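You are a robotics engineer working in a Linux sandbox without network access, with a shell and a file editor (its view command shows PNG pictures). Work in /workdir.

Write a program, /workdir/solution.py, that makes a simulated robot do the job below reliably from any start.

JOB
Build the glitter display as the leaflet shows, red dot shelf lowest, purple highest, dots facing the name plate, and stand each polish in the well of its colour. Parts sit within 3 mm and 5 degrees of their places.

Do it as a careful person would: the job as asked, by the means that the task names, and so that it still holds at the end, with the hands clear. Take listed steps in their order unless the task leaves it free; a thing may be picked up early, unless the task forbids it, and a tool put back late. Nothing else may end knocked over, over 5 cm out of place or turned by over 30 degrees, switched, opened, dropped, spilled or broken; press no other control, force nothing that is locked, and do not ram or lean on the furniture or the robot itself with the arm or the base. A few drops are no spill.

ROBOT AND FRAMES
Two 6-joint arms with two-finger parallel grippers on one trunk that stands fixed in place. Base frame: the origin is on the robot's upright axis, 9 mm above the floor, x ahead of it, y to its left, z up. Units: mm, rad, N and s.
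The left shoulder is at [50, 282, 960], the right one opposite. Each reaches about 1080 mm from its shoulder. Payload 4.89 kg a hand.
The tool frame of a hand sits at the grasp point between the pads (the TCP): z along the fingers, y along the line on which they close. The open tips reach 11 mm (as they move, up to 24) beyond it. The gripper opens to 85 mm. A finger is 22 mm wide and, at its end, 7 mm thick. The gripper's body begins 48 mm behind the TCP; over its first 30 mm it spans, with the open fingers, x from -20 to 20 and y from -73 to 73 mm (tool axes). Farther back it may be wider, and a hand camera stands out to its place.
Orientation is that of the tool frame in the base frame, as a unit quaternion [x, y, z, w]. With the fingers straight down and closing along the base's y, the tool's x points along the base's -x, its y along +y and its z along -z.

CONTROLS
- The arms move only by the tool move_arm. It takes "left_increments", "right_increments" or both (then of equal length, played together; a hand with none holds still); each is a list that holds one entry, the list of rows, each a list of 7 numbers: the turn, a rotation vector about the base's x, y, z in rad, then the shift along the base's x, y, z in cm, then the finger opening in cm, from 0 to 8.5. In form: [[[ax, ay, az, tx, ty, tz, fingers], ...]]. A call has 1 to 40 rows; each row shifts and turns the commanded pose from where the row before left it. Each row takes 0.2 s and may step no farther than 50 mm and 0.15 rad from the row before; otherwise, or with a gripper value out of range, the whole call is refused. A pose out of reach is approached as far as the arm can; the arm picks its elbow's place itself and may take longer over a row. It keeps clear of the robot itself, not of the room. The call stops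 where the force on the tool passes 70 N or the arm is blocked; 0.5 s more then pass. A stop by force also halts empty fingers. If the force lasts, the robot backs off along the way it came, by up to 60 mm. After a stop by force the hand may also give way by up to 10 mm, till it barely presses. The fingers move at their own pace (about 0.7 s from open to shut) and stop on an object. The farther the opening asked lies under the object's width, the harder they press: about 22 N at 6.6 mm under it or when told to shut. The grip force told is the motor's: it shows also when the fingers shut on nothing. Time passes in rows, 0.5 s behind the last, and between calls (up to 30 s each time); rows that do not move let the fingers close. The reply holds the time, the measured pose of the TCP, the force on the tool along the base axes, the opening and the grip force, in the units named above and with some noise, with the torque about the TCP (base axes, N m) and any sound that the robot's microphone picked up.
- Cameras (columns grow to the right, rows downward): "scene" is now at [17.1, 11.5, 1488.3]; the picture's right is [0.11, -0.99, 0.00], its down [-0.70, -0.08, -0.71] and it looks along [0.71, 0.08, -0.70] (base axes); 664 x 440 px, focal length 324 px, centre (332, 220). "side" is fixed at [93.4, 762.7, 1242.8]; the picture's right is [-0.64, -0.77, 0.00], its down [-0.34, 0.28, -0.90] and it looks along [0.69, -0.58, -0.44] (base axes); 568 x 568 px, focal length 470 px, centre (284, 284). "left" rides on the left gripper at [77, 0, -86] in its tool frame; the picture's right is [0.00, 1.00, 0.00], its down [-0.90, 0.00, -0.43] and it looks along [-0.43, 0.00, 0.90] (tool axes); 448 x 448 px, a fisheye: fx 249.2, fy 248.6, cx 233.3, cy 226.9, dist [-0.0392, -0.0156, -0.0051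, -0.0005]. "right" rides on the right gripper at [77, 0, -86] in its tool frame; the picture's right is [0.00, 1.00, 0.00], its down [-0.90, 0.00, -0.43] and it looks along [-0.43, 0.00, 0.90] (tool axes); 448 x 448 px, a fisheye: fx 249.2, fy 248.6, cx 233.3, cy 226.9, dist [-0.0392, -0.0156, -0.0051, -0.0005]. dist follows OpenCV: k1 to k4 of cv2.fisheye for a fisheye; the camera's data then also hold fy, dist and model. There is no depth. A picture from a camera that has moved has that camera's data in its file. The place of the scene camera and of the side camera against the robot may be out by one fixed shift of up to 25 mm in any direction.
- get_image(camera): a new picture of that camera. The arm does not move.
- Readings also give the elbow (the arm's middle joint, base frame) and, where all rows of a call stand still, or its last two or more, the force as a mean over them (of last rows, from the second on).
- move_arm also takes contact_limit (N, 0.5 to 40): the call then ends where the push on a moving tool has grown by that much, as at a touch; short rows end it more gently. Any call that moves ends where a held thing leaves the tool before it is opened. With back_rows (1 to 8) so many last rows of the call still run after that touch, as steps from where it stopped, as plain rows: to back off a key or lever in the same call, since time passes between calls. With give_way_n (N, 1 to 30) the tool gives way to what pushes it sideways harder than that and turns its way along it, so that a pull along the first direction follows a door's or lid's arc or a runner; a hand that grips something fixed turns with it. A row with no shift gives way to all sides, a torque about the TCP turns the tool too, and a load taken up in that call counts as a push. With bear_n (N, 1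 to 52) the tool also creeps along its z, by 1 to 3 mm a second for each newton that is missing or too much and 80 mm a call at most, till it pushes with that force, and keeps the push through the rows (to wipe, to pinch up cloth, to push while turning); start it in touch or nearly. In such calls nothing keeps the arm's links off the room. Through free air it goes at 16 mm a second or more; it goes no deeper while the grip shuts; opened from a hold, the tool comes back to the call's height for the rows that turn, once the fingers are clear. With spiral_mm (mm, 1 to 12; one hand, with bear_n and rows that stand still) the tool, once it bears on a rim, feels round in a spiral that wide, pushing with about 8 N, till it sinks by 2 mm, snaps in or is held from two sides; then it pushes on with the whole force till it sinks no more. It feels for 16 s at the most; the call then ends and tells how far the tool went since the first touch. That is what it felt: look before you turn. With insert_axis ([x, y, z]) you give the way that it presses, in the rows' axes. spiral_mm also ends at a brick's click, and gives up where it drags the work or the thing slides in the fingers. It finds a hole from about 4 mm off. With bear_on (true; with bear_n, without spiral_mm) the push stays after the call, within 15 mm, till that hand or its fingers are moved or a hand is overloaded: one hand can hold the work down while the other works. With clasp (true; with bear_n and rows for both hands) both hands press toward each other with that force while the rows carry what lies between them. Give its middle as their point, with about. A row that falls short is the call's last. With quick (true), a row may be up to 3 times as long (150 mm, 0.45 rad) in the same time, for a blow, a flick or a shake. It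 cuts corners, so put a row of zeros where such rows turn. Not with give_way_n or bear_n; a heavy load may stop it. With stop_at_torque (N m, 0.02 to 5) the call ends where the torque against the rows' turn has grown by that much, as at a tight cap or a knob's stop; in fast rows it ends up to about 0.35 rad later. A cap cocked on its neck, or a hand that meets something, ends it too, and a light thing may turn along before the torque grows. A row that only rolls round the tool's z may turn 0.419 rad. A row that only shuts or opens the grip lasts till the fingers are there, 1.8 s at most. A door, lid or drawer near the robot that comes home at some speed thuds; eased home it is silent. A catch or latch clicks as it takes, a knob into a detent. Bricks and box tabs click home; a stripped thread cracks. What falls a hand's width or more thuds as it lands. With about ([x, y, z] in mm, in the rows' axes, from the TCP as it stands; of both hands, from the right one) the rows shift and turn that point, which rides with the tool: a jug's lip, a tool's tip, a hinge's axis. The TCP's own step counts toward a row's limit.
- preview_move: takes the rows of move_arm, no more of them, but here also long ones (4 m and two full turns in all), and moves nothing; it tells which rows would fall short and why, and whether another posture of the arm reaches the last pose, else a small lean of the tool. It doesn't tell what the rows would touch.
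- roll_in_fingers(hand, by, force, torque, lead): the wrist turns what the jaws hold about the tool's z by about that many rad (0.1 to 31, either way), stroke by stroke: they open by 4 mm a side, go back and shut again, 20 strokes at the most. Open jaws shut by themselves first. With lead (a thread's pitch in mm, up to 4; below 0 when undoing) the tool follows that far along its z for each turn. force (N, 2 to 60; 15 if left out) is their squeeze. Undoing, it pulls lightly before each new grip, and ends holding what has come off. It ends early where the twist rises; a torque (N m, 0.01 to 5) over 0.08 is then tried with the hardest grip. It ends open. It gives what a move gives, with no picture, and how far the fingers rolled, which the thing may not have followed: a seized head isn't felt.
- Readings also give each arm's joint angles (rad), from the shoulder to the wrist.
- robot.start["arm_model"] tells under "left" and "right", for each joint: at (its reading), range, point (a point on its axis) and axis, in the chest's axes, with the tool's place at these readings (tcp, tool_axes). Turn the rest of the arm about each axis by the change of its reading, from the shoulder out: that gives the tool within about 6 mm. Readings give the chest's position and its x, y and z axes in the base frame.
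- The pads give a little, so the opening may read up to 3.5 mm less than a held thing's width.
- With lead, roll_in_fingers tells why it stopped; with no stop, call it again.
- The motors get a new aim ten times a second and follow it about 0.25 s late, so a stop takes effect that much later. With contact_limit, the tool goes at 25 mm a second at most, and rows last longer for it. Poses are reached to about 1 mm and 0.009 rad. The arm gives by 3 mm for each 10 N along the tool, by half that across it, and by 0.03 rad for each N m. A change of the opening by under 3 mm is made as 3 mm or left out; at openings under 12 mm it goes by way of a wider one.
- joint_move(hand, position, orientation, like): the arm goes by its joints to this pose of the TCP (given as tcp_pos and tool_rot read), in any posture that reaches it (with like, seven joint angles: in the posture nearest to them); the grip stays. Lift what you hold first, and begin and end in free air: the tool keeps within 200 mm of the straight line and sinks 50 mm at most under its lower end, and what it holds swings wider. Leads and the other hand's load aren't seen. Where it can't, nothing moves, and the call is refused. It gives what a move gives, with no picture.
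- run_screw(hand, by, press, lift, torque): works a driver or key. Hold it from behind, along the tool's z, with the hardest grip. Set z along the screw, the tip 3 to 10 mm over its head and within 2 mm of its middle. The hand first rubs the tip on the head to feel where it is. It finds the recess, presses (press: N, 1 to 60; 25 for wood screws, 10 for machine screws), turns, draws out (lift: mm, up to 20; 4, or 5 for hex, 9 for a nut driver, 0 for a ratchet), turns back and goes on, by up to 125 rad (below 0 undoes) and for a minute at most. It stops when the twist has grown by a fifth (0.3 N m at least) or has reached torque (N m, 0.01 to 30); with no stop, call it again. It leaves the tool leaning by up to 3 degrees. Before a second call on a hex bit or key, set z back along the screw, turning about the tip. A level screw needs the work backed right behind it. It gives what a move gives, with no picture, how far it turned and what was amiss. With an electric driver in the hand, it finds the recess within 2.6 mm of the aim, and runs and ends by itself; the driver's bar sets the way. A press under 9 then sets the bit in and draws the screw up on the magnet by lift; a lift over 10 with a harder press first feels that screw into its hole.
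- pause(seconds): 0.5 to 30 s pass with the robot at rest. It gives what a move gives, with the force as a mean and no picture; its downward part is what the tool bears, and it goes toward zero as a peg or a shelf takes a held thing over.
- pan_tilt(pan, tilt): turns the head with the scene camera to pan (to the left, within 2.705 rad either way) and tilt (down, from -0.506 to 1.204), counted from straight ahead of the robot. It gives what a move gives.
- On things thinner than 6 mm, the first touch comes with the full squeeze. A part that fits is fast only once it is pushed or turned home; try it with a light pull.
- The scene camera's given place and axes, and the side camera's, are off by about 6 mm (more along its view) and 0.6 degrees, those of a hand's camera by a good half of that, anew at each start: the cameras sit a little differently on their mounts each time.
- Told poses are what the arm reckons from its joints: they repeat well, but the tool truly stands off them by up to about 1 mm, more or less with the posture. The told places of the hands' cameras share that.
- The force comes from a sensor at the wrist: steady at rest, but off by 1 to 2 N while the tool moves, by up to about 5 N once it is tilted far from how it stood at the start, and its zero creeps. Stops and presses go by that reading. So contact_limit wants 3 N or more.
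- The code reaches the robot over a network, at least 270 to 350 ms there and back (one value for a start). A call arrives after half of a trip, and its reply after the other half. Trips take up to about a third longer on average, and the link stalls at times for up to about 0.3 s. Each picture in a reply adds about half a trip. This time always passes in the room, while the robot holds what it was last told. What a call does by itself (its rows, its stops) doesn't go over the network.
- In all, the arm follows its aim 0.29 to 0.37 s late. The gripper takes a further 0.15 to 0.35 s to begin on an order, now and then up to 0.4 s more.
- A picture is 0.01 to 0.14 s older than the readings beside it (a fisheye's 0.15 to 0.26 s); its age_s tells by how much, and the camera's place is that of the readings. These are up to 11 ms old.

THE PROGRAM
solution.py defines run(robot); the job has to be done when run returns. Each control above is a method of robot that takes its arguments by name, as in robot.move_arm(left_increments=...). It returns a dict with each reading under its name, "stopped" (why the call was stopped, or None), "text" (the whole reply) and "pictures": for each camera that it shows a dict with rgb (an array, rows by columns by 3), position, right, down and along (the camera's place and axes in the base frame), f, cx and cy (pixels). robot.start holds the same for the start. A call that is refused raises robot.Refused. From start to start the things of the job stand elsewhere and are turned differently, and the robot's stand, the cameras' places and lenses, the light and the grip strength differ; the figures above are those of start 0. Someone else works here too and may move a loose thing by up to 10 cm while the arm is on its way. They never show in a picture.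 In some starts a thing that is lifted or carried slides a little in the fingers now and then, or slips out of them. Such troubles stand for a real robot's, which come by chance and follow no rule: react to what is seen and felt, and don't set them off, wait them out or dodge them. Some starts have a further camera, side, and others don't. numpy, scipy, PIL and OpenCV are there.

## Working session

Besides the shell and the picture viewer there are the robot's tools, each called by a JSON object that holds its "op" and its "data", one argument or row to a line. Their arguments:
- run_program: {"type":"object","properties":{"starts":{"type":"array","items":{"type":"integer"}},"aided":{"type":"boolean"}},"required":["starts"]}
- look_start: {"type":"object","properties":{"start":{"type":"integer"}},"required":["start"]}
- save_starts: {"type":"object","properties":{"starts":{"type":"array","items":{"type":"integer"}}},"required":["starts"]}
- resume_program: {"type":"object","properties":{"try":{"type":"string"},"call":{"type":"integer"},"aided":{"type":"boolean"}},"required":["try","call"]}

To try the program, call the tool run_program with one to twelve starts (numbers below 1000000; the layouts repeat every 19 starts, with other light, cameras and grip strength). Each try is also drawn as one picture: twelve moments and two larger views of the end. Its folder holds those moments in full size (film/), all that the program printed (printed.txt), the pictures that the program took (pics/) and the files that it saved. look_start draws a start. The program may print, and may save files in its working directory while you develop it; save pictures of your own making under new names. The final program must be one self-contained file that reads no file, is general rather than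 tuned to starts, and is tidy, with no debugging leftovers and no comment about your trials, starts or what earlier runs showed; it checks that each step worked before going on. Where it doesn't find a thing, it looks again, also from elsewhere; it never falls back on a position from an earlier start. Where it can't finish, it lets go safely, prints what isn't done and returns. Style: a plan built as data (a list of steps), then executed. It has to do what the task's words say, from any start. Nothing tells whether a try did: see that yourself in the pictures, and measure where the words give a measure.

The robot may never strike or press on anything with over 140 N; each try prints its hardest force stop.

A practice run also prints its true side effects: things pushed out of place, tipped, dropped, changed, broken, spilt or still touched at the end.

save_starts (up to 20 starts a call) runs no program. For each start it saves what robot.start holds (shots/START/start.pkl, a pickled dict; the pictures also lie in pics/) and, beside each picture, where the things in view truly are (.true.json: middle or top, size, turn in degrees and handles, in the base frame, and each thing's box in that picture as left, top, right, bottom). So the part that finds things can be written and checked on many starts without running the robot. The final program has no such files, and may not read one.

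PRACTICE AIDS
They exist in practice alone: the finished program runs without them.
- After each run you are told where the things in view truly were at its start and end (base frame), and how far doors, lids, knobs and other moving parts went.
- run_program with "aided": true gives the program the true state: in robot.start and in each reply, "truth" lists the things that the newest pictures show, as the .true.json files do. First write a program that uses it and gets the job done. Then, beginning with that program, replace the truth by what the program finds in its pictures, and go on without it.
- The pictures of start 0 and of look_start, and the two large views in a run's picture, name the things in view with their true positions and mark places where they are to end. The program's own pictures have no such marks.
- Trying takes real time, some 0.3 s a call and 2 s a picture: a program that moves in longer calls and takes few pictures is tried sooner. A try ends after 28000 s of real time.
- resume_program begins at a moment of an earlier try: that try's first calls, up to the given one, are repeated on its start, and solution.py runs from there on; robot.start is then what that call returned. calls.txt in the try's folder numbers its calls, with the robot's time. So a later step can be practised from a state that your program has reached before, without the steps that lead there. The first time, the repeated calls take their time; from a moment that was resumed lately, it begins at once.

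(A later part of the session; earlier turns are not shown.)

```bash
cd /workdir && ls && wc -l src/* && cat build.py tail.py ed.py && cat src/1_geometry* src/2_shapes*
```

```text
allplan.sh
build.py
cal0.py
cal1.py
calls.py
colstat.py
core.py
data.py
dev.py
ed.py
events.py
exp_head.py
exp_ins.py
fakesim.py
instat.py
mont.py
movestat.py
pick.py
pics
replay.py
runs
runviews.py
scorestat.py
shots
slidestat.py
solution.py
src
start0
survey_views.py
t_det.py
t_hand.py
t_hand2.py
t_plan.py
t_plate.py
t_seat.py
t_views.py
tail.py
truthlib.py
vis0.py
   76 src/1_geometry.py
  232 src/2_shapes.py
   38 src/3_hand.py
  286 src/4_vision.py
  132 src/5_scene.py
  123 src/6_arm.py
  209 src/7_planner.py
   26 src/8_plan.py
  223 src/9_job.py
 1345 total
import glob,sys
src=''.join(open(f).read() for f in sorted(glob.glob('/workdir/src/[0-9]*.py'))).rstrip()+'\n'
clean=''.join(l for l in src.splitlines(True) if '#DBG' not in l)
dev=src+open('/workdir/tail.py').read()
open('/workdir/core.py','w').write(clean); open('/workdir/dev.py','w').write(dev)
if len(sys.argv)>1: open('/workdir/solution.py','w').write(dev if sys.argv[1]=='dev' else clean)


# ---- development only ----
import pickle, traceback
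np.set_printoptions(suppress=True, precision=1, linewidth=200)
DEV = dict(log=[], truth={}, last={})
def _f(v): return np.array2string(np.asarray(v, float), formatter={'float_kind': lambda x: f'{x:.1f}'})
def true_miss(part, pose):
    key = {'polish': part.name.split()[0] + ' glitter', 'cheek': 'cheek'}.get(part.kind, part.name)
    tt = [t for t in DEV['truth'] or [] if key in t['name']]
    if not tt: return ''
    mid = apply(pose, np.array([[0, 0, {'polish': 27, 'cheek': 45.6, 'shelf': 8, 'plate': 15, 'plinth': 11}[part.kind]]]))[0]
    t = min(tt, key=lambda t: norm(mid - t['centre']))
    yaw = (np.degrees(np.arctan2(pose[1, 0], pose[0, 0])) - t['yaw'] + 90) % 180 - 90
    return f" T{_f(mid - t['centre'])}" + (f' y{yaw:.1f}' if part.shape.symmetry else '') + (f" tilt{t['tilt']}" if t['tilt'] else '')
def note(tag, part, *a):
    s = f"{len(DEV['log'])} {tag} {part.name if part else ''} "
    if a and isinstance(a[0], Fit):
        f = a[0]; ref = a[1] if len(a) > 1 else part.pose; piv = a[2] if len(a) > 2 else frame(ref[:3, 3])
        d = inverse(piv) @ f.pose @ inverse(ref) @ piv
        s += f"seen {f.seen:.2f} e {f.edges:.2f} p {f.paint:.2f} d{_f(d[:3, 3])}{_f(np.degrees(turn_of(d)))}" + true_miss(part, f.pose)
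    elif a and isinstance(a[0], Move):
        m = a[0]; t = m.goal @ m.holding
        s += f"{m.arm.name} lean {180 - np.degrees(lean_of(t)):.0f} roll {m.arm.roll(part.pose @ m.taking):.1f}>{m.arm.roll(t):.1f} at {_f(apply(m.holding, np.array([[0, 0, fingertip(m.width) - 11]]))[0])} cost {m.cost:.1f} final {m.final} goal {_f(m.goal[:3, 3])}"
    else:
        s += ' '.join(_f(x) if isinstance(x, (np.ndarray, float)) else str(x) for x in a)
        if tag in ('insert', 'spiral'): s += ' F' + str([DEV['last'].get(h + '_ft_force') for h in ('left', 'right') if DEV['last'].get(h + '_opening', 99) < 70])
    print(s)
class Recorder:
    def __init__(s, robot):
        s.robot, s.start, s.Refused = robot, robot.start, robot.Refused
        DEV['truth'] = robot.start.get('truth'); DEV['log'].clear()
    def __getattr__(s, name):
        def call(**kw):
            r = getattr(s.robot, name)(**kw)
            if r.get('pictures'): DEV['truth'] = r.get('truth')
            else: DEV['last'] = r
            DEV['log'].append((name, kw, dict(r, pictures={k: dict(p, rgb=None) for k, p in (r.get('pictures') or {}).items()})))
            return r
        return call
_run = run
def run(robot):
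    import sys
    if type(robot).__name__ != 'Fake': globals()['print'] = lambda *a: open('notes.txt', 'a').write(' '.join(map(str, a)) + '\n')
    try: _run(Recorder(robot))
    except Exception: print(traceback.format_exc()[-900:])
    finally:
        if type(robot).__name__ != 'Fake': pickle.dump((dict(robot.start, pictures={k: dict(p, rgb=None) for k, p in robot.start['pictures'].items()}), DEV['log']), open('log.pkl', 'wb'))
def sub(f,a,b,n=1):
    f='/workdir/'+f; s=open(f).read(); assert s.count(a)>=1,(f,a); open(f,'w').write(s.replace(a,b,n))
def between(f,a,b,new):
    f='/workdir/'+f; s=open(f).read(); i=s.index(a); j=s.index(b,i) if b else len(s); open(f,'w').write(s[:i]+new+s[j:])
"""Builds the glitter display: cheeks, shelves, polishes and name plate, in the leaflet's order.

The parts are found in the pictures of the hand cameras by their colours and outlines. For each
step a grasp is chosen that suits both where the part stands and where it belongs; where there
is none, the part is first put down on a free spot and taken again. Units: mm, rad, N.
"""
from dataclasses import dataclass, field, replace
from itertools import islice, product

import cv2
import numpy as np
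from scipy.spatial import Delaunay
from scipy.spatial.transform import Rotation

# ---------------------------------------------------------------------------------------------
# Poses (4 x 4 matrices)
# ---------------------------------------------------------------------------------------------

X, Y, Z = np.eye(3)


def frame(position=(0, 0, 0), turn=(0, 0, 0)):
    pose = np.eye(4)
    pose[:3, :3] = Rotation.from_rotvec(turn).as_matrix()
    pose[:3, 3] = position
    return pose


def turn_of(pose):
    return Rotation.from_matrix(pose[:3, :3]).as_rotvec()


def lean_of(pose):
    return np.arccos(np.clip(pose[2, 2], -1, 1))


def shifted(poses, shift):
    poses = poses.copy()
    poses[..., :3, 3] += shift
    return poses


def apply(poses, points):
    """Points (n, 3) carried by one pose, or by each of several."""
    return points @ np.swapaxes(poses[..., :3, :3], -1, -2) + poses[..., None, :3, 3]


def local(pose, points):
    return (points - pose[:3, 3]) @ pose[:3, :3]


def norm(vectors):
    return np.sqrt(np.einsum("...i,...i", vectors, vectors))


def unit(vectors):
    return vectors / (norm(vectors)[..., None] + 1e-9)


def ramp(values, zero, one):
    return np.clip((values - zero) / (one - zero), 0, 1)


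def grid(xs, ys, zs):
    return np.stack(np.meshgrid(xs, ys, zs, indexing="ij"), -1).reshape(-1, 3).astype(float)


def circle(count):
    angles = np.arange(count) * 2 * np.pi / count
    return np.stack([np.cos(angles), np.sin(angles), 0 * angles], 1)


inverse = np.linalg.inv
DOWN, HALF_TURN = frame(turn=np.pi * Y), frame(turn=np.pi * Z)


# ---------------------------------------------------------------------------------------------
# The kit. Each shape has its origin in the middle of its foot and its front towards -y.
# ---------------------------------------------------------------------------------------------

ROWS = (("red", "silver", "navy"), ("gold", "green", "pink", "black"), ("purple", "orange", "teal"))
STEPS = ((-50, 22), (0, 50), (50, 78))
CHEEK_X, CHEEK_Y, PLATE_Y, SLOT_FLOOR = 113, 14.3, -82, 14
WELL_PITCH, WELL_RADIUS, WELL_FLOOR, WELL_RIM = 53.55, 18, 6.5, 14
UPRIGHT, ON_END = frame(), [frame(turn=side * np.pi / 2 * Y) for side in (-1, 1)]


def well_places(row):
    return (np.arange(len(row)) - (len(row) - 1) / 2) * WELL_PITCH


def well_outline(x, eye):
    """The border of the coloured floor of a well: its own edge, or the rim that hides it."""
    ring = circle(24)
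    for z, other in ((WELL_FLOOR, WELL_RIM), (WELL_RIM, WELL_FLOOR)):
        points = WELL_RADIUS * ring + (x, 0, z)
        crossing = eye + (points - eye) * (eye[2] - other) / (eye[2] - z)
        shows = norm(crossing - (x, 0, other)) < WELL_RADIUS
        yield points[shows], np.cross(Z, ring)[shows], ring[shows]


class Rod:
    """An upright cone about (x, y), from radius r0 at height z0 to r1 at z1."""

    def __init__(self, x, y, z0, z1, r0, r1, colour, free_ends):
        self.ends = np.array([(x, y, z0), (x, y, z1)], float)
        self.radii, self.colour, self.free_ends = (r0, r1), colour, free_ends

    def distance(self, points):
        (x, y, z0), (_, _, z1) = self.ends
        z = points[..., 2]
        across = np.hypot(points[..., 0] - x, points[..., 1] - y) - np.interp(z, (z0, z1), self.radii)
        along = np.maximum(z0 - z, z - z1)
        return np.where((across > 0) & (along > 0), np.hypot(across, along), np.maximum(across, along))

    def hides(self, eye, points):
        rays = eye - points
        nearest = np.sum((self.ends[0] - points)[:, :2] * rays[:, :2], 1) / (norm(rays[:, :2]) ** 2 + 1e-9)
        low, high = np.sort((self.ends[:, 2, None] - points[:, 2]) / (rays[:, 2] + 1e-9), 0)
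        way = np.clip(np.clip(nearest, low, high), 0, 1)
        return self.distance(points + way[:, None] * rays) < 0.01

    def outline(self, eye, up):
        toward = unit((eye - self.ends[0]) * (1, 1, 0))
        away = (eye - self.ends[0]) @ toward
        height, flare = self.ends[1, 2] - self.ends[0, 2], self.radii[1] - self.radii[0]
        graze = (self.radii[0] + flare * (eye[2] - self.ends[0, 2]) / height) / (away + 1e-9)
        if abs(graze) < 0.8:
            share = np.linspace(0.1, 0.9, int(height / 4))[:, None]
            for side in (-1, 1):
                out = graze * toward + side * np.sqrt(1 - graze ** 2) * np.cross(Z, toward)
                along = height * Z + flare * out
                yield self.ends[0] + self.radii[0] * out + share * along, along, out, self.colour
        for end in self.free_ends:
            ring = circle(int(8 + 1.5 * self.radii[end]))
            face = Z if end else -Z
            ring = ring[(ring @ toward > graze) != ((eye - self.ends[end]) @ face > 0)]
            yield self.ends[end] + self.radii[end] * ring, np.cross(Z, ring), ring + face, self.colour


class Block:
    """A row of boxes of one width, each given as (from y, to y, height)."""

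    def __init__(self, width, steps, colour):
        half = width / 2
        self.colour = colour
        self.boxes = [np.array([(-half, y0, 0), (half, y1, z)], float) for y0, y1, z in steps]
        tops = [(0, y, z) for y0, y1, z in steps for y in (y0, y1)]
        corners = np.array([(0, steps[0][0], 0), *tops, (0, steps[-1][1], 0)], float)
        following = np.roll(corners, -1, 0)
        faces = unit(np.cross(X, following - corners))
        self.edges = []
        for i, (a, b) in enumerate(zip(corners, following)):
            for start, end, other in ((a - half * X, b - half * X, -X), (a + half * X, b + half * X, X),
                                      (a - half * X, a + half * X, faces[i - 1])):
                along = unit(end - start)
                count = int(1.5 * np.sqrt(norm(end - start)))
                self.edges.append((np.linspace(start + 3 * along, end - 3 * along, count), along, faces[i], other))

    def distance(self, points):
        distances = []
        for low, high in self.boxes:
            beyond = np.maximum(low - points, points - high)
            inside = np.maximum(np.maximum(beyond[..., 0], beyond[..., 1]), beyond[..., 2])
            distances.append(norm(np.maximum(beyond, 0)) + np.minimum(inside, 0))
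        return np.min(distances, 0)

    def hides(self, eye, points):
        hidden = np.zeros(len(points), bool)
        for box in self.boxes:
            ways = (box[:, None] - points) / (eye - points + 1e-9)
            hidden |= np.maximum(ways.min(0).max(1), 0) < np.minimum(ways.max(0).min(1), 1)
        return hidden

    def outline(self, eye, up):
        for points, along, *faces in self.edges:
            lower, upper = sorted(faces, key=lambda face: face @ up)
            facing = [(eye - points[0]) @ face > 0 for face in (lower, upper)]
            # Of a white block, only the face that is lit from above looks white.
            if self.colour == "white" and upper @ up > 0.7 and facing[1]:
                yield points, along, lower + 0.1 * upper, "white"
            elif sum(facing) == 1:
                yield points, along, lower + upper, "no white" if self.colour == "white" else self.colour


@dataclass(eq=False)
class Shape:
    solids: list
    paint: dict             # colour -> points that show it
    pinches: list           # (point between the pads, closing axis, width, cost)
    rests: list             # the ways in which it can lie on the table, upright first
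    symmetry: int = 1       # turns about z that look alike; 0 for a round thing
    hem: float = 11         # the fingers stay above this height
    play: float = 9         # they let go by opening so much wider than the part
    wells: tuple = ()
    face_paint: dict = None     # what it shows instead when its back is turned up
    skin: np.ndarray = field(init=False)

    def __post_init__(self):
        skin = []
        for solid in self.solids:
            if isinstance(solid, Rod):
                skin += [end + radius * circle(8) for end, radius in zip(solid.ends, solid.radii)]
            else:
                skin += [grid(*(np.linspace(a, b, 2 + int((b - a) / 24)) for a, b in box.T)) for box in solid.boxes]
        self.skin = np.concatenate(skin)

    def distance(self, points):
        return np.min([solid.distance(points) for solid in self.solids], 0)

    def hides(self, eye, points):
        return np.any([solid.hides(eye, points) for solid in self.solids], 0)

    def level(self, pose):
        """The height of its lowest point."""
        return apply(pose, self.skin)[:, 2].min()

    def set_down(self, pose, level):
        return shifted(pose, (level - self.level(pose)) * Z)

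    def nearest_rest(self, pose):
        return max(self.rests, key=lambda rest: rest[2, :3] @ pose[2, :3])

    def paint_in(self, pose):
        return self.face_paint if self.face_paint and abs(pose[2, 1]) > 0.7 else self.paint

    def turns(self):
        """The turns about z after which it looks the same."""
        count = self.symmetry or 24
        return np.array([frame(turn=2 * np.pi * i / count * Z) for i in range(count)])

    def outline(self, eye, up):
        """Points of the outline seen from eye, with their tangents, outward directions and inner colours."""
        lines = [line for solid in self.solids for line in solid.outline(eye, up)]
        if eye[2] > 40:
            lines += [(*line, colour) for x, colour in zip(well_places(self.wells), self.wells)
                      for line in well_outline(x, eye)]
        points, tangents, outward = (np.concatenate([np.broadcast_to(line[i], line[0].shape) for line in lines])
                                     for i in range(3))
        colours = np.concatenate([np.full(len(line[0]), line[3]) for line in lines])
        shows = ~self.hides(eye, points + 0.6 * outward) | np.isin(colours, self.wells)
        return points[shows], tangents[shows], outward[shows], colours[shows]


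def plinth_shape():
    paint = {"wood": grid(np.linspace(-131, 131, 7), np.linspace(-96, 96, 5), [20]),
             "no wood": np.r_[grid([-146, 146], range(-90, 91, 45), [20]), grid(range(-120, 121, 60), [-111, 111], [20])]}
    walls = [((0, -95.2, 20), Y, 13.5, 0)] + [((x, 0, 20), X, 15.5, 1) for x in (-129.2, 129.2)]
    return Shape([Block(274, [(-102, 102, 22)], "wood")], paint, walls, [UPRIGHT], hem=16, play=6)


def cheek_shape():
    solids = [Block(16, [(y - 25, y + 25, z) for y, z in STEPS], "wood")]
    solids += [Rod(0, y, z, z + 12.6, 4, 4, "peg", [1]) for y, z in STEPS]
    paint = {"wood": np.concatenate([grid([-4, 4], [y - 20, y + 20], [4, z - 4]) for y, z in STEPS]),
             "peg": np.array([(0, y, z + 8.0) for y, z in STEPS]),
             "no peg": np.concatenate([grid([0], [y - 14, y + 14], [z + 8]) for y, z in STEPS])}
    faces = [(-50, 11), (-12, 36), (10, 36), (38, 40), (38, 64), (50, 64), (63, 64)]
    pinches = [((0, y, z), X, 16, (y - 19) ** 2 / 3000) for y, z in faces] + [((0, 50, 68), Y, 50, 2.0)]
    return Shape(solids, paint, pinches, [UPRIGHT, *ON_END])


def shelf_shape(row):
    paint = {colour: 9 * circle(4) + (x, 0, 11) for x, colour in zip(well_places(row), row)}
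    paint["wood"] = np.r_[grid([-122, -102, 102, 122], [-17, 17], [14]), grid(well_places(row[1:]), [-17, 17], [14])]
    paint["no wood"] = np.r_[grid(range(-120, 121, 80), [-33, 33], [14]), grid([-136, 136], [-12, 12], [14])]
    pinches = [((x, 0, 8), Y, 48, x ** 2 / 1200) for x in range(-60, 61, 15)]
    return Shape([Block(254, [(-24, 24, 16)], "wood")], paint, pinches, [UPRIGHT], hem=2.5, wells=row)


def plate_shape():
    paint = {"white": grid(np.linspace(-54, 54, 10), [-2, 2], [29]),
             "no white": np.r_[grid(np.linspace(-54, 54, 5), [-14, 14], [29]), grid([-68, 68], [-2, 2], [29])]}
    face = {"white": grid(np.linspace(-54, 54, 10), [6], [4, 9]), "letters": grid(np.linspace(-40, 40, 9), [6], [20]),
            "no white": np.r_[grid(np.linspace(-54, 54, 5), [6], [-8, 38]), grid([-68, 68], [6], [8, 22])]}
    pinches = [((x, 0, 22), Y, 12, x ** 2 / 2500) for x in (-50, -42, -26.75, 0, 26.75, 42, 50)]
    pinches += [((x, 0, 15), Z, 30, 0) for x in (-30, 0, 30)]
    rests = [UPRIGHT, *ON_END, frame(turn=np.pi / 2 * X)]
    return Shape([Block(120, [(-6, 6, 30)], "white")], paint, pinches, rests, symmetry=2, hem=16, play=4, face_paint=face)


def polish_shape(colour):
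    solids = [Rod(0, 0, 7, 41, 15.6, 14.2, colour, [0]), Rod(0, 0, 42.5, 76.5, 9, 8.6, "black", [0, 1])]
    paint = {"cap": grid([0], [0], [52, 61, 70]), colour: np.concatenate([11 * circle(6) + z * Z for z in (12, 26)])}
    shape = Shape(solids, paint, [((0, 0, 63), Y, 18.5, 0)], [UPRIGHT, frame(turn=1.62 * Y)], symmetry=0, hem=48)
    shape.skin = np.r_[shape.skin, 17 * circle(8)]
    return shape


@dataclass(eq=False)
class Part:
    name: str
    shape: Shape
    pose: np.ndarray = None     # where it was seen last
    found: bool = False         # whether it is known to be there still
    seat: np.ndarray = None     # its pose in the plinth, once it has been built in

    @property
    def kind(self):
        return self.name.split()[-1]

    def distance(self, points):
        return self.shape.distance(local(self.pose, points))

    def hides(self, eye, points):
        return self.shape.hides(local(self.pose, eye), local(self.pose, points))
```

```bash
cd /workdir && cat src/3_hand* src/4_vision*
```

```text
# ---------------------------------------------------------------------------------------------
# The hand, in the tool frame
# ---------------------------------------------------------------------------------------------

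# Straight edges of one half of the open gripper, with the background to one side of each.
GRIPPER_EDGES = np.array([
    (-10.85, -42.78, 5.00, -10.90, -42.78, -22.00), (6.00, -42.61, 10.13, -6.01, -42.67, 10.26),
    (10.70, -48.60, 7.72, 10.62, -44.38, 7.54), (17.02, -28.82, -68.82, 17.02, -38.43, -57.54),
    (10.18, -13.01, -49.22, 10.17, -8.61, -49.21), (10.25, -5.39, -49.92, 10.06, -2.09, -50.71),
    (11.82, -71.85, -58.98, 11.78, -73.98, -43.11), (-11.94, -61.62, -46.02, -11.80, -59.19, -64.02),
    (7.25, -66.39, -33.94, 7.17, -62.07, -32.28), (7.74, -36.89, -73.99, 7.70, -33.47, -69.22),
    (6.91, -56.18, -21.71, 7.02, -56.06, -4.09)]).reshape(-1, 2, 3)
WIDE = 85


def fingertip(opening):
    """How far the fingertips reach beyond the TCP."""
    return np.sqrt(57.5 ** 2 - (opening / 2 - 5.7) ** 2) - 33


def hand_balls(opening):
    """Centres and radii of balls that fill the fingers, the gripper, its camera and the wrist."""
    y, tip = opening / 2, fingertip(opening)
    knuckle, heel = np.array([0, y + 7.5, tip - 44.5]), np.array([0, y + 25.5, tip - 51])
    crank = np.array([0, 56 + 0.07 * opening, -63 - 0.28 * opening])
    finger = [(grid([-7.5, 0, 7.5], [y + 3.8], tip - np.array([3.6, 12, 23, 34])), 3.8),
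              (grid([-2, 2], [y + 6.8], tip - np.array([17, 26, 35])), 6.8),
              (np.linspace(heel, crank, 4)[1:] + 4 * Y, 11),
              (grid([0], [10], [-58]), 12), (grid([0], [22], [-76]), 20)]
    finger += [(np.linspace(heel, crank, 4) + x * X, 7) for x in (-6, 6)]
    finger += [(np.linspace(knuckle, (0, 14, -75), 4) + x * X, 6.5) for x in (-12, 12)]
    groups = finger + [(centres * (1, -1, 1), radius) for centres, radius in finger]
    groups += [(grid([0], [0], [-108]), 36), (grid([0], [0], [-135, -170, -205, -242, -265]), 43),
               (grid([50], [0], [-112]), 15), (grid([78], [0], [-97]), 26)]
    return (np.concatenate([centres for centres, _ in groups]),
            np.concatenate([np.full(len(centres), radius) for centres, radius in groups]))


# ---------------------------------------------------------------------------------------------
# Seeing
# ---------------------------------------------------------------------------------------------

# Directions in the plane of log(red / green) and log(blue / green), in degrees.
HUES = {"red": -1, "pink": 30, "purple": 58, "navy": 100, "teal": 179, "green": -143, "gold": -78, "orange": -41}
FLAT = np.array([30, 30, 0.7, 1e-4, 1e-4, 0.3])     # how free a fit is in each of the six directions
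FREE = np.array([30, 30, 30, 0.3, 0.3, 0.3])


def camera_pose(picture):
    pose = frame(picture["position"])
    pose[:3, :3] = Rotation.from_matrix(np.c_[picture["right"], picture["down"], picture["along"]]).as_matrix()
    return pose


def sample(image, pixels, mode=cv2.INTER_LINEAR):
    maps = np.float32(pixels if pixels.ndim == 3 else pixels[None])
    values = cv2.remap(image, maps, None, mode)
    return values if pixels.ndim == 3 else values[0]


class View:
    """One picture of a hand's fisheye camera, with the table's white divided out."""

    def __init__(self, picture, tool, mount, opening):
        self.tool, self.camera = tool, tool @ mount
        self.centre = np.array([picture["cx"], picture["cy"]])
        self.focal = np.array([picture["f"], picture["fy"]])
        self.bend = [*picture["dist"][::-1], 1]
        rgb = cv2.GaussianBlur(np.float32(picture["rgb"]), (0, 0), 0.7)
        least = rgb.min(2)
        self.rgb = rgb / np.median(rgb[least >= np.percentile(least, 88)], 0)
        self.maps = {}
        self.clear = np.zeros(least.shape, np.uint8)
        cv2.circle(self.clear, self.centre.astype(int), int(0.98 * picture["f"]), 1, -1)
        centres, radii = hand_balls(opening)
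        for centre, radius in zip(apply(tool, centres[:-2]), radii):
            size = picture["f"] * np.arcsin(min(1, radius / norm(centre - self.eye)))
            cv2.circle(self.clear, self.project(centre).astype(int), int(size + 4), 0, -1)
        self.clear = cv2.morphologyEx(self.clear, cv2.MORPH_OPEN, np.ones((13, 13), np.uint8))
        self.clear[[0, 1, 2, -3, -2, -1]] = self.clear[:, [0, 1, 2, -3, -2, -1]] = 0

    @property
    def eye(self):
        return self.camera[:3, 3]

    def project(self, points):
        seen = local(self.camera, points)
        aside = norm(seen[..., :2]) + 1e-9
        angle = np.minimum(np.arctan2(aside, seen[..., 2]), 1.35)
        return self.centre + self.focal * seen[..., :2] * (angle * np.polyval(self.bend, angle ** 2) / aside)[..., None]

    def shows(self, pixels):
        return sample(self.clear, pixels, cv2.INTER_NEAREST) > 0

    def map(self, colour):
        """How much each pixel looks like the colour, from 0 to 1."""
        if colour not in self.maps:
            self.maps[colour] = 1 - self.map(colour[3:]) if colour.startswith("no ") else np.float32(self.rate(colour))
        return self.maps[colour]

    def rate(self, colour):
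        red, green, blue = np.log(self.rgb + 0.05).transpose(2, 0, 1)
        chroma, hue = np.hypot(red - green, blue - green), np.degrees(np.arctan2(blue - green, red - green))
        bright = self.rgb.max(2)

        def near(angle, width):
            return ramp(np.abs((hue - angle + 180) % 360 - 180), width + 9, width)

        if colour in ("black", "cap"):
            return ramp(bright, 0.45 if colour == "black" else 0.32, 0.18) * ramp(chroma, 0.36, 0.22)
        if colour == "wood":
            return near(-42, 20) * ramp(chroma, 0.1, 0.25) * ramp(chroma, 1.25, 1.0) * ramp(self.rgb[..., 2], 0.75, 0.55)
        if colour == "peg":
            stands_out = self.rgb[..., 1] / (cv2.erode(self.rgb[..., 1], np.ones((19, 19), np.uint8)) + 0.02)
            return near(-60, 8) * ramp(chroma, 0.12, 0.24) * ramp(chroma, 0.8, 0.62) * ramp(stands_out, 1.3, 1.8)
        if colour == "groove":
            filled = cv2.morphologyEx(red, cv2.MORPH_CLOSE, np.ones((7, 7), np.uint8))
            return ramp(filled - red, 0.05, 0.4)
        if colour == "letters":
            return cv2.dilate(ramp(red + blue - 2 * green, 0.02, 0.08) * ramp(green, -0.9, -0.6), np.ones((5, 5), np.uint8))
        if colour == "silver":
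            return ramp(chroma, 0.25, 0.15) * ramp(bright, 0.25, 0.4) * (0.3 + 0.7 * ramp(blue - green, 0.005, 0.035))
        table = ramp(chroma, 0.13, 0.07) * ramp(bright, 0.35, 0.5)
        if colour == "table":
            return table
        if colour == "white":
            light = self.rgb[..., 0]
            around = cv2.blur(light * table, (61, 61)) / (cv2.blur(table, (61, 61)) + 1e-3)
            return table * ramp(light / (around + 1e-3), 1.02, 1.14)
        vivid = ramp(chroma + bright, 1.3, 1.6) if colour == "orange" else ramp(chroma, 0.3, 0.6)
        return near(HUES[colour], 10) * vivid

    def find_edges(self, pixels, normals, colours, reach):
        """For each pixel, the offset along its normal to the likeliest edge, and that edge's strength."""
        offsets = np.arange(-reach - 2, reach + 2.1, 0.5)
        lines = pixels[:, None] + offsets[:, None] * normals[:, None]
        rgb = sample(self.rgb, lines, cv2.INTER_CUBIC)
        slope = norm(rgb[:, 4:-2] - rgb[:, 2:-4])
        strength = slope / (norm(rgb[:, 3:-3]) + 0.25)
        for colour in set(colours):
            chosen = colours == colour
            likeness = sample(self.map(colour), lines[chosen])
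            inside, outside = likeness[:, :-6], likeness[:, 6:]
            strength[chosen] *= 0.15 + 0.35 * inside + 0.5 * np.maximum(inside - outside, 0)
        strength[np.isin(colours, ("white", "no white"))] *= 3
        peaks = (slope[:, 1:-1] >= slope[:, :-2]) & (slope[:, 1:-1] > slope[:, 2:])
        strength = np.where(peaks, strength[:, 1:-1], 0)
        best = np.argmax(strength / (1 + (offsets[4:-4] / reach) ** 2), 1)
        rows = np.arange(len(best))
        before, at, after = (slope[rows, best + i] for i in range(3))
        between = np.clip(0.25 * (before - after) / (before - 2 * at + after - 1e-9), -0.25, 0.25)
        return offsets[best + 4] + between, ramp(strength[rows, best], 0.015, 0.12)

    def image_normals(self, points, tangents):
        """Pixels, unit normals there, and how the pixel moves along its normal when the point moves."""
        pixels = self.project(points)
        change = np.stack([self.project(points + 0.01 * axis) - pixels for axis in (X, Y, Z)], -1) / 0.01
        normals = unit(np.einsum("nij,nj->ni", change, tangents))[:, ::-1] * (1, -1)
        return pixels, normals, np.einsum("ni,nij->nj", normals, change)

    def unhidden(self, points, parts):
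        free = self.shows(self.project(points))
        for part in parts:
            free &= ~part.hides(self.eye, points)
        return free

    def outline(self, group, others):
        """The visible outline of a group of parts, and what share of it is visible."""
        lines = []
        for index, part in enumerate(group):
            points, tangents, outward, colours = part.shape.outline(local(part.pose, self.eye), part.pose[2, :3])
            turn = part.pose[:3, :3].T
            lines.append((apply(part.pose, points), tangents @ turn, outward @ turn, colours, np.full(len(points), index)))
        points, tangents, outward, colours, owners = map(np.concatenate, zip(*lines))
        bare = np.all([(owners == i) | ~part.hides(self.eye, points + outward) for i, part in enumerate(group)], 0)
        shows = bare & self.unhidden(points + outward, others)
        return points[shows], tangents[shows], outward[shows], colours[shows], shows.sum() / max(bare.sum(), 1)


def calibrate(pictures, mount):
    """The camera's true pose on the hand, from the outline of the open gripper."""
    blend = dict(pictures[0], rgb=np.percentile([picture["rgb"] for picture in pictures], 75, axis=0))
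    view = View(blend, frame(), mount, WIDE)
    edges = np.r_[GRIPPER_EDGES, (GRIPPER_EDGES * (1, -1, 1))[:, ::-1]]
    points = np.concatenate([np.linspace(a, b, 8) for a, b in edges])
    tangents = np.repeat(edges[:, 1] - edges[:, 0], 8, 0)
    shifts = grid(*[np.arange(-12, 12.1, 1)] * 3)
    pixels, light = view.project(points - shifts[:, None]), np.log(view.rgb.mean(2) + 0.06)
    normals = view.image_normals(points, tangents)[1]
    contrast = sample(light, pixels + 4 * normals) - sample(light, pixels - 4 * normals)
    view.camera = shifted(view.camera, shifts[np.argmax(contrast.mean(1))])
    for reach in (6, 5, 4, 3, 2, 2):
        pixels, normals, pull = view.image_normals(points, tangents)
        miss, strength = view.find_edges(pixels, normals, np.full(len(points), "black"), reach)
        weight = np.sqrt(strength / (1 + (16 * miss / reach ** 2) ** 2))
        rows = -np.c_[pull, np.cross(points - view.eye, pull)]
        view.camera = nudged(view.camera, np.linalg.lstsq(rows * weight[:, None], miss * weight)[0], frame(view.eye))
    return view.camera


def nudged(pose, change, pivot):
    """The pose after a shift and a turn that are given in the frame of the pivot."""
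    return pivot @ frame(change[:3], change[3:6]) @ inverse(pivot) @ pose


@dataclass
class Fit:
    pose: np.ndarray
    seen: float = 0         # share of the outline that lies in view
    edges: float = 0        # share of that which is borne out by the pictures
    paint: float = 0        # how well the colours agree

    @property
    def score(self):
        return self.edges * self.paint


def fit_pose(group, views, others=(), freedom=FLAT, pivot=None, reaches=(7, 5, 3, 2, 2)):
    """Moves a group of parts as one until its outline lies on the edges in the pictures; fits its first part."""
    pose, total = group[0].pose, np.zeros(7)
    pivot = frame(pose[:3, 3]) if pivot is None else pivot
    stiffness = np.r_[freedom, 0.4] ** -2.0     # the seventh unknown is a swelling of the outline, in pixels
    for reach in reaches:
        found, shares = [], []
        moved = [replace(part, pose=pose @ inverse(group[0].pose) @ part.pose) for part in group]
        for view in views:
            points, tangents, outward, colours, share = view.outline(moved, others)
            shares.append(share)
            if len(points) >= 6:
                pixels, normals, pull = view.image_normals(points, tangents)
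                side = np.sign(np.sum(pull * outward, 1))[:, None]
                miss, strength = view.find_edges(pixels, normals * side, colours, reach)
                pull = pull * side @ pivot[:3, :3]
                found.append(np.c_[pull, np.cross(local(pivot, points), pull), np.ones(len(miss)), miss, strength])
        if not found:
            return Fit(group[0].pose)
        found = np.concatenate(found)
        rows, miss, strength = found[:, :7], found[:, 7], found[:, 8]
        weighted = rows * (strength / (1 + (10 * miss / reach ** 2) ** 2))[:, None] / 0.6 ** 2
        change = np.linalg.solve(weighted.T @ rows + np.diag(stiffness), weighted.T @ miss - stiffness * total)
        total += change
        pose = nudged(pose, change, pivot)
    borne_out = np.mean((np.abs(miss - rows @ change) < 1) & (strength > 0.05))
    return Fit(pose, max(shares), borne_out, paint_score(moved, views, others))


def paint_score(group, views, others):
    """How well the colours agree; one that shows only in a few points counts for little."""
    scores = []
    for part in group:
        around = [*others, *(member for member in group if member is not part)]
        for colour, points in part.shape.paint_in(part.pose).items():
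            points, values = apply(part.pose, points), []
            for view in views:
                behind = points + 300 * unit(points - view.eye)
                shows = view.unhidden(behind, [part, *around]) if colour.startswith("no ") else view.unhidden(points, around)
                values += list(sample(view.map(colour), view.project(points))[shows])
            if values:
                scores.append((np.log(np.mean(values) + 1e-3), min(len(values) / len(points), 1) ** 2))
    return np.exp(np.average([score for score, _ in scores], weights=[weight for _, weight in scores])) if scores else 0


class Chart:
    """What several views show of a stretch of the table, as maps from above."""
    CELL = 3

    def __init__(self, views, low, high):
        self.views, self.low = views, np.array(low, float)
        xs, ys = (np.arange(a, b, self.CELL) for a, b in zip(low, high))
        self.points = grid(xs, ys, [0]).reshape(len(xs), len(ys), 3)
        self.layers = {}

    def samples(self, colour, z):
        for view in self.views:
            pixels = view.project(self.points + z * Z)
            steep = (view.eye[2] - z) / norm(self.points + z * Z - view.eye)
            yield sample(view.map(colour), pixels), view.shows(pixels) * steep ** 4

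    def layer(self, colour, z):
        if (colour, z) not in self.layers:
            values, weights = np.swapaxes(list(self.samples(colour, z)), 0, 1)
            self.layers[colour, z] = np.float32(np.sum(values * weights, 0) / (weights.sum(0) + 1e-6))
        return self.layers[colour, z]

    def disagreement(self, colour, z):
        mean = self.layer(colour, z)
        return sum(np.sum((values - mean) ** 2 * weights) for values, weights in self.samples(colour, z))

    def match(self, shape, pose):
        """How well the colours agree with the shape in this pose, when it is put at each cell."""
        score = 1
        for colour, points in shape.paint_in(pose).items():
            total = 0
            for x, y, z in apply(pose, points):
                layer = self.layer(colour, 2 * round(z / 2))
                slide = np.array([[1, 0, -y / self.CELL], [0, 1, -x / self.CELL]])
                total = total + cv2.warpAffine(layer, slide, layer.shape[::-1], flags=cv2.INTER_NEAREST)
            score = score * total / len(points)
        return score ** (1 / len(shape.paint_in(pose)))

    def candidates(self, shape, rests, levels, count):
        found = []
        for rest, level in product(rests, levels):
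            alike = (shape.symmetry or 90) if rest is UPRIGHT else 1
            for yaw in np.radians(range(0, 360 // alike, 4 if shape.symmetry else 12)):
                pose = shape.set_down(frame(turn=yaw * Z) @ rest, level)
                score = cv2.GaussianBlur(self.match(shape, pose), (3, 3), 0)
                for _ in range(3):
                    _, best, _, cell = cv2.minMaxLoc(score)
                    found.append((best, shifted(pose, self.points[cell[::-1]])))
                    cv2.circle(score, cell, 7, 0, -1)
        chosen = []
        for score, pose in sorted(found, key=lambda entry: -entry[0]):
            if score > 0.2 and len(chosen) < count and all(gap(shape, pose, other) > 20 for other in chosen):
                chosen.append(pose)
        return chosen


def gap(shape, pose, other):
    """The farthest that any point of the shape lies apart in the two poses."""
    points = shape.skin if shape.symmetry else shape.skin * Z
    return norm(apply(pose, points) - apply(other, points)).max()
```

```bash
cd /workdir && cat src/5_scene* src/6_arm*
```

```text
# ---------------------------------------------------------------------------------------------
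# What stands where
# ---------------------------------------------------------------------------------------------

SURE = {"plinth": 0.5, "cheek": 0.5, "shelf": 0.6, "plate": 0.42, "polish": 0.33}    # least score of a true fit


class Trouble(Exception):
    """Something did not go as planned."""


def slot_marks(pose, views):
    """How clearly the slots show where they would be in a plinth at this pose."""
    cuts = [grid([x], PLATE_Y + np.linspace(-9, 9, 13), [20]) for x in range(-50, 51, 20)]
    cuts += [grid(x + np.linspace(-11, 11, 13), [y], [20]) for x in (-CHEEK_X, CHEEK_X) for y in (72, 78, 84)]
    return sum(sample(view.map("groove") * view.clear, view.project(apply(pose, np.array(cuts)))).max(1).sum()
               for view in views)


class Scene:
    def __init__(self, parts):
        self.plinth = Part("plinth", plinth_shape())
        self.parts = [self.plinth, *parts]
        self.table = None       # its height
        self.ground = None      # the part of it that the kit was spread over

    def others(self, *excluded):
        return [part for part in self.parts if part.found and part not in excluded]

    def missing(self):
        return [part for part in self.parts if not part.found and part.seat is None]

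    def group(self, part):
        """The part with all that is built into it."""
        return [part] + [other for other in self.parts if part is self.plinth and other.seat is not None]

    def put(self, part, pose):
        for member in self.group(part):
            member.pose, member.found = pose if member is part else pose @ member.seat, True

    def lose(self, part):
        part.seat = None
        for member in self.group(part):
            member.found = False

    def on_table(self, points):
        return self.ground.find_simplex(points[..., :2]) >= 0

    def mark_ground(self):
        self.ground = Delaunay(np.concatenate([apply(part.pose, part.shape.skin)[:, :2] for part in self.others()]))

    def fit(self, part, guess, views, **options):
        """Fits the part, with all that is built into it, in the four views that show it best."""
        skin = apply(guess, part.shape.skin)
        views = sorted(views, key=lambda view: norm(view.eye - guess[:3, 3]) - 1000 * view.shows(view.project(skin)).mean())
        group = self.group(part)
        placed = [replace(member, pose=guess if member is part else guess @ member.seat) for member in group]
        return fit_pose(placed, views[:4], self.others(*group), **options)

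    def find_table(self, views):
        """Finds the plinth, and with it the table's height."""
        chart = Chart(views, (640, -350), (1100, 450))
        level = min(range(660, 860, 10), key=lambda z: chart.disagreement("wood", z)) - 15
        fits = [self.fit(self.plinth, guess, views, freedom=FLAT + (0, 0, 20, 0, 0, 0))
                for guess in chart.candidates(self.plinth.shape, [UPRIGHT], [level], 4)]
        best = max(fits, key=lambda fit: fit.score, default=Fit(frame()))
        if best.score > SURE["plinth"]:
            self.table = best.pose[2, 3]

    def identify(self, views, low, high, fallen=False):
        """Looks for the missing parts in a stretch of the table: standing on it, or else lying anyhow."""
        chart = Chart(views, low, high)
        for part in self.missing():
            shape, anyhow = part.shape, fallen and part is not self.plinth
            if anyhow:
                guesses = [guess for levels in ([0], range(8, 33, 8), range(40, 113, 8))
                           for guess in chart.candidates(shape, shape.rests, self.table + np.array(levels), 10)]
            else:
                guesses = chart.candidates(shape, [UPRIGHT], [self.table], 6)
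            if part is self.plinth:
                guesses = [self.right_way_round(guess, views) for guess in guesses]
            fits = [self.fit(part, guess, views, freedom=FREE if anyhow else FLAT) for guess in guesses]
            fits = [self.refit(part, fit.pose, views) for fit in sorted(fits, key=lambda fit: -fit.score)[:6]]
            fits = [fit for fit in fits if fit.seen > 0.3 and self.has_room(part, fit.pose)]
            best = max(fits, key=lambda fit: fit.score, default=Fit(None))
            if fits and (anyhow or best.score < 1.2 * SURE[part.kind]): note('ident', part, best, shifted(frame(), best.pose[:3, 3] * (1, 1, 0) + self.table * Z))  #DBG
            if best.score > SURE[part.kind]:
                self.put(part, self.right_way_round(best.pose, views) if part is self.plinth else best.pose)

    def refit(self, part, pose, views):
        """A finer fit, in which a part that is close to resting on the table does so exactly."""
        shape = part.shape
        pose = max(pose @ shape.turns(), key=lambda turned: round(shape.nearest_rest(turned)[2, :3] @ turned[2, :3], 6))
        rest = shape.nearest_rest(pose)
        if lean_of(pose @ rest.T) > 0.1 or shape.level(pose) > self.table + 4:
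            return self.fit(part, pose, views, freedom=FREE)
        pose = shape.set_down(nudged(pose, np.r_[0, 0, 0, np.cross((pose @ rest.T)[:3, 2], Z)], frame(pose[:3, 3])), self.table)
        fit = self.fit(part, pose, views)
        return replace(fit, pose=shape.set_down(fit.pose, self.table))

    def has_room(self, part, pose):
        core = apply(pose, np.array([pinch[0] for pinch in part.shape.pinches], float))
        return all(other.distance(core).min() > -2 for other in self.others(*self.group(part)))

    def right_way_round(self, pose, views):
        last = self.plinth.pose
        return max(pose, pose @ HALF_TURN,
                   key=lambda turned: slot_marks(turned, views) if last is None else turned[:3, 0] @ last[:3, 0])

    def stands(self, part):
        return lean_of(part.pose) < 0.02 and abs(part.pose[2, 3] - self.table) < 1

    def measure(self, part, view):
        """Measures a part's place anew; it is missing if the view does not show it there."""
        fit = self.fit(part, part.pose, [view])
        note('cmp', part, fit)  #DBG
        if fit.score < 0.6 * SURE[part.kind]:
            self.lose(part)
            raise Trouble(f"the {part.name} is not where it was")
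        self.put(part, part.shape.set_down(fit.pose, part.shape.level(part.pose)))

    def review(self, views, parts):
        """Marks those of the parts as missing that the views should show, but do not."""
        for part in parts:
            near = [view for view in views if norm(part.pose[:2, 3] - view.eye[:2]) < 280]
            if near and part.found:
                fit = self.fit(part, part.pose, near)
                if fit.seen > 0.7 and (fit.score < 0.5 * SURE[part.kind] or gap(part.shape, part.pose, fit.pose) > 7):
                    note('LOST', part, fit)  #DBG
                    self.lose(part)


# ---------------------------------------------------------------------------------------------
# The arms
# ---------------------------------------------------------------------------------------------

UPPER_ARM, FOREARM, SIDESTEP, WRIST_LINK, HAND_LENGTH = 425, 392, 134, 100, 242
STRETCH_LIMIT, ROLL_LIMIT = 813, 2.95


def line(start, end, step=45):
    """Poses that lead straight from start to end, one for each row of a move."""
    turn, shift = turn_of(end @ inverse(start)), end[:3, 3] - start[:3, 3]
    count = int(np.ceil(max(norm(shift) / step, norm(turn) / 0.14, 1)))
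    return [frame(start[:3, 3] + share * shift, share * turn) @ frame(turn=turn_of(start))
            for share in np.arange(1, count + 1) / count]


class Arm:
    def __init__(self, robot, name):
        self.robot, self.name = robot, name
        self.root = np.add(robot.start["arm_model"][name]["point"][0], robot.start["chest position"])
        self.side = np.sign(self.root[1])
        self.home = shifted(DOWN, self.root + (420, 60 * self.side, 90))
        self.read(robot.start)
        self.aim, self.asked = self.tool, WIDE
        self.mount = self.told_mount = inverse(self.tool) @ camera_pose(robot.start["pictures"][name])
        self.load = self.held = None    # the part in the hand, and its pose in the tool frame

    def read(self, reply):
        self.tool = frame(reply[f"{self.name}_tcp_pos"], Rotation.from_quat(reply[f"{self.name}_tool_rot"]).as_rotvec())
        self.opening = reply[f"{self.name}_opening"]

    def is_out(self):
        return norm((self.aim - self.home)[:3, 3]) > 10

    def wrist(self, poses):
        """For tool poses: the wrist's centre, the elbow's axis, the wrist link and the forearm's end from the root."""
        centre = poses[..., :3, 3] - HAND_LENGTH * poses[..., :3, 2]
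        x, y, _ = np.moveaxis(centre - self.root, -1, 0)
        heading = np.arctan2(y, x) + self.side * np.arcsin(np.minimum(SIDESTEP / np.hypot(x, y), 1))
        hinge = np.stack([-np.sin(heading), np.cos(heading), 0 * heading], -1)
        link = unit(np.cross(poses[..., :3, 2], hinge))
        return centre, hinge, link, centre - WRIST_LINK * link + self.side * SIDESTEP * hinge - self.root

    def stretch(self, poses):
        return norm(self.wrist(poses)[3])

    def roll(self, poses):
        link = self.wrist(poses)[2]
        return np.arctan2(np.sum(poses[..., :3, 1] * link, -1), -np.sum(poses[..., :3, 0] * link, -1))

    def link_balls(self, poses):
        """Centres of balls along the wrist and the forearm, for each tool pose."""
        centre, hinge, link, end = self.wrist(poses)
        span = np.minimum(norm(end), STRETCH_LIMIT)[:, None]
        angle = np.arccos(np.clip((span ** 2 + FOREARM ** 2 - UPPER_ARM ** 2) / (2 * span * FOREARM), -1, 1))
        to_elbow = np.sin(angle) * np.cross(unit(end), hinge) - np.cos(angle) * unit(end)
        balls = [centre - way * link for way in (-15, 50, 115)]
        balls += [self.root + end - self.side * way * hinge for way in (-20, 70, 150)]
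        return np.stack(balls + [self.root + end + way * to_elbow for way in (60, 120, 180, 240)], 1)

    def sweep(self, start, end):
        """Poses from start to end that keep the arm within its reach and the last joint within its range."""
        rolls = self.roll(np.array([start, end]))
        count = 2 + int(max(norm(end[:3, 3] - start[:3, 3]) / 30,
                            (norm(end[:3, 2] - start[:3, 2]) + abs(rolls[1] - rolls[0])) / 0.13))
        poses = np.linspace(start, end, count)
        poses[:, :3, 2] = unit(poses[:, :3, 2])
        poses = self.drawn_in(poses)
        link, roll = self.wrist(poses)[2], np.linspace(*rolls, count)[:, None]
        poses[:, :3, 0] = -np.cos(roll) * link - np.sin(roll) * np.cross(poses[:, :3, 2], link)
        poses[:, :3, 1] = np.cross(poses[:, :3, 2], poses[:, :3, 0])
        return poses

    def drawn_in(self, poses):
        """The poses, moved level towards the shoulder as far as is needed to reach them."""
        end = self.wrist(poses)[3]
        level = end * (1, 1, 0)
        excess = norm(level) - np.sqrt(STRETCH_LIMIT ** 2 - end[..., 2] ** 2)
        return shifted(poses, -unit(level) * np.maximum(excess, 0)[..., None])

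    def send(self, poses, **options):
        rows = [[*turn_of(b @ inverse(a)).tolist(), *((b - a)[:3, 3] / 10).tolist(), self.asked / 10]
                for a, b in zip([self.aim, *poses], poses)]
        try:
            reply = self.robot.move_arm(**{f"{self.name}_increments": [rows]}, **options)
        except self.robot.Refused as refusal:
            raise Trouble(f"a move was refused: {refusal}") from refusal
        self.read(reply)
        self.aim = self.tool if reply["stopped"] or "bear_n" in options else poses[-1]
        if self.load and ("left the tool" in (reply["stopped"] or "") or self.opening < 6):
            raise Trouble("it slipped out of the fingers")
        return reply["stopped"]

    def follow(self, way, settle=0):
        """Moves through free air along the poses."""
        poses = [pose for a, b in zip([self.aim, *way], way) for pose in line(a, b)] + [way[-1]] * settle
        for first in range(0, len(poses), 40):
            stopped = self.send(poses[first:first + 40])
            if stopped:
                raise Trouble(f"the {self.name} arm stopped: {stopped}")
        self.aim = self.tool
        if norm(self.tool[:3, 3] - way[-1][:3, 3]) > 8:
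            raise Trouble(f"the {self.name} arm fell short")

    def feel(self, way, force):
        """Moves slowly along the poses, and very slowly to the last, until it meets something."""
        poses = [pose for a, b in zip([self.aim, *way], way) for pose in line(a, b, 3 if b is way[-1] else 10)]
        return any(self.send(poses[first:first + 40], contact_limit=force) for first in range(0, len(poses), 40))

    def grip(self, opening):
        self.asked = opening
        self.send([self.aim])

    def picture(self):
        return self.robot.get_image(camera=self.name)["pictures"][self.name]

    def view(self, picture):
        return View(picture, camera_pose(picture) @ inverse(self.told_mount), self.mount, min(self.opening, WIDE))

    def look(self):
        return self.view(self.picture())
```

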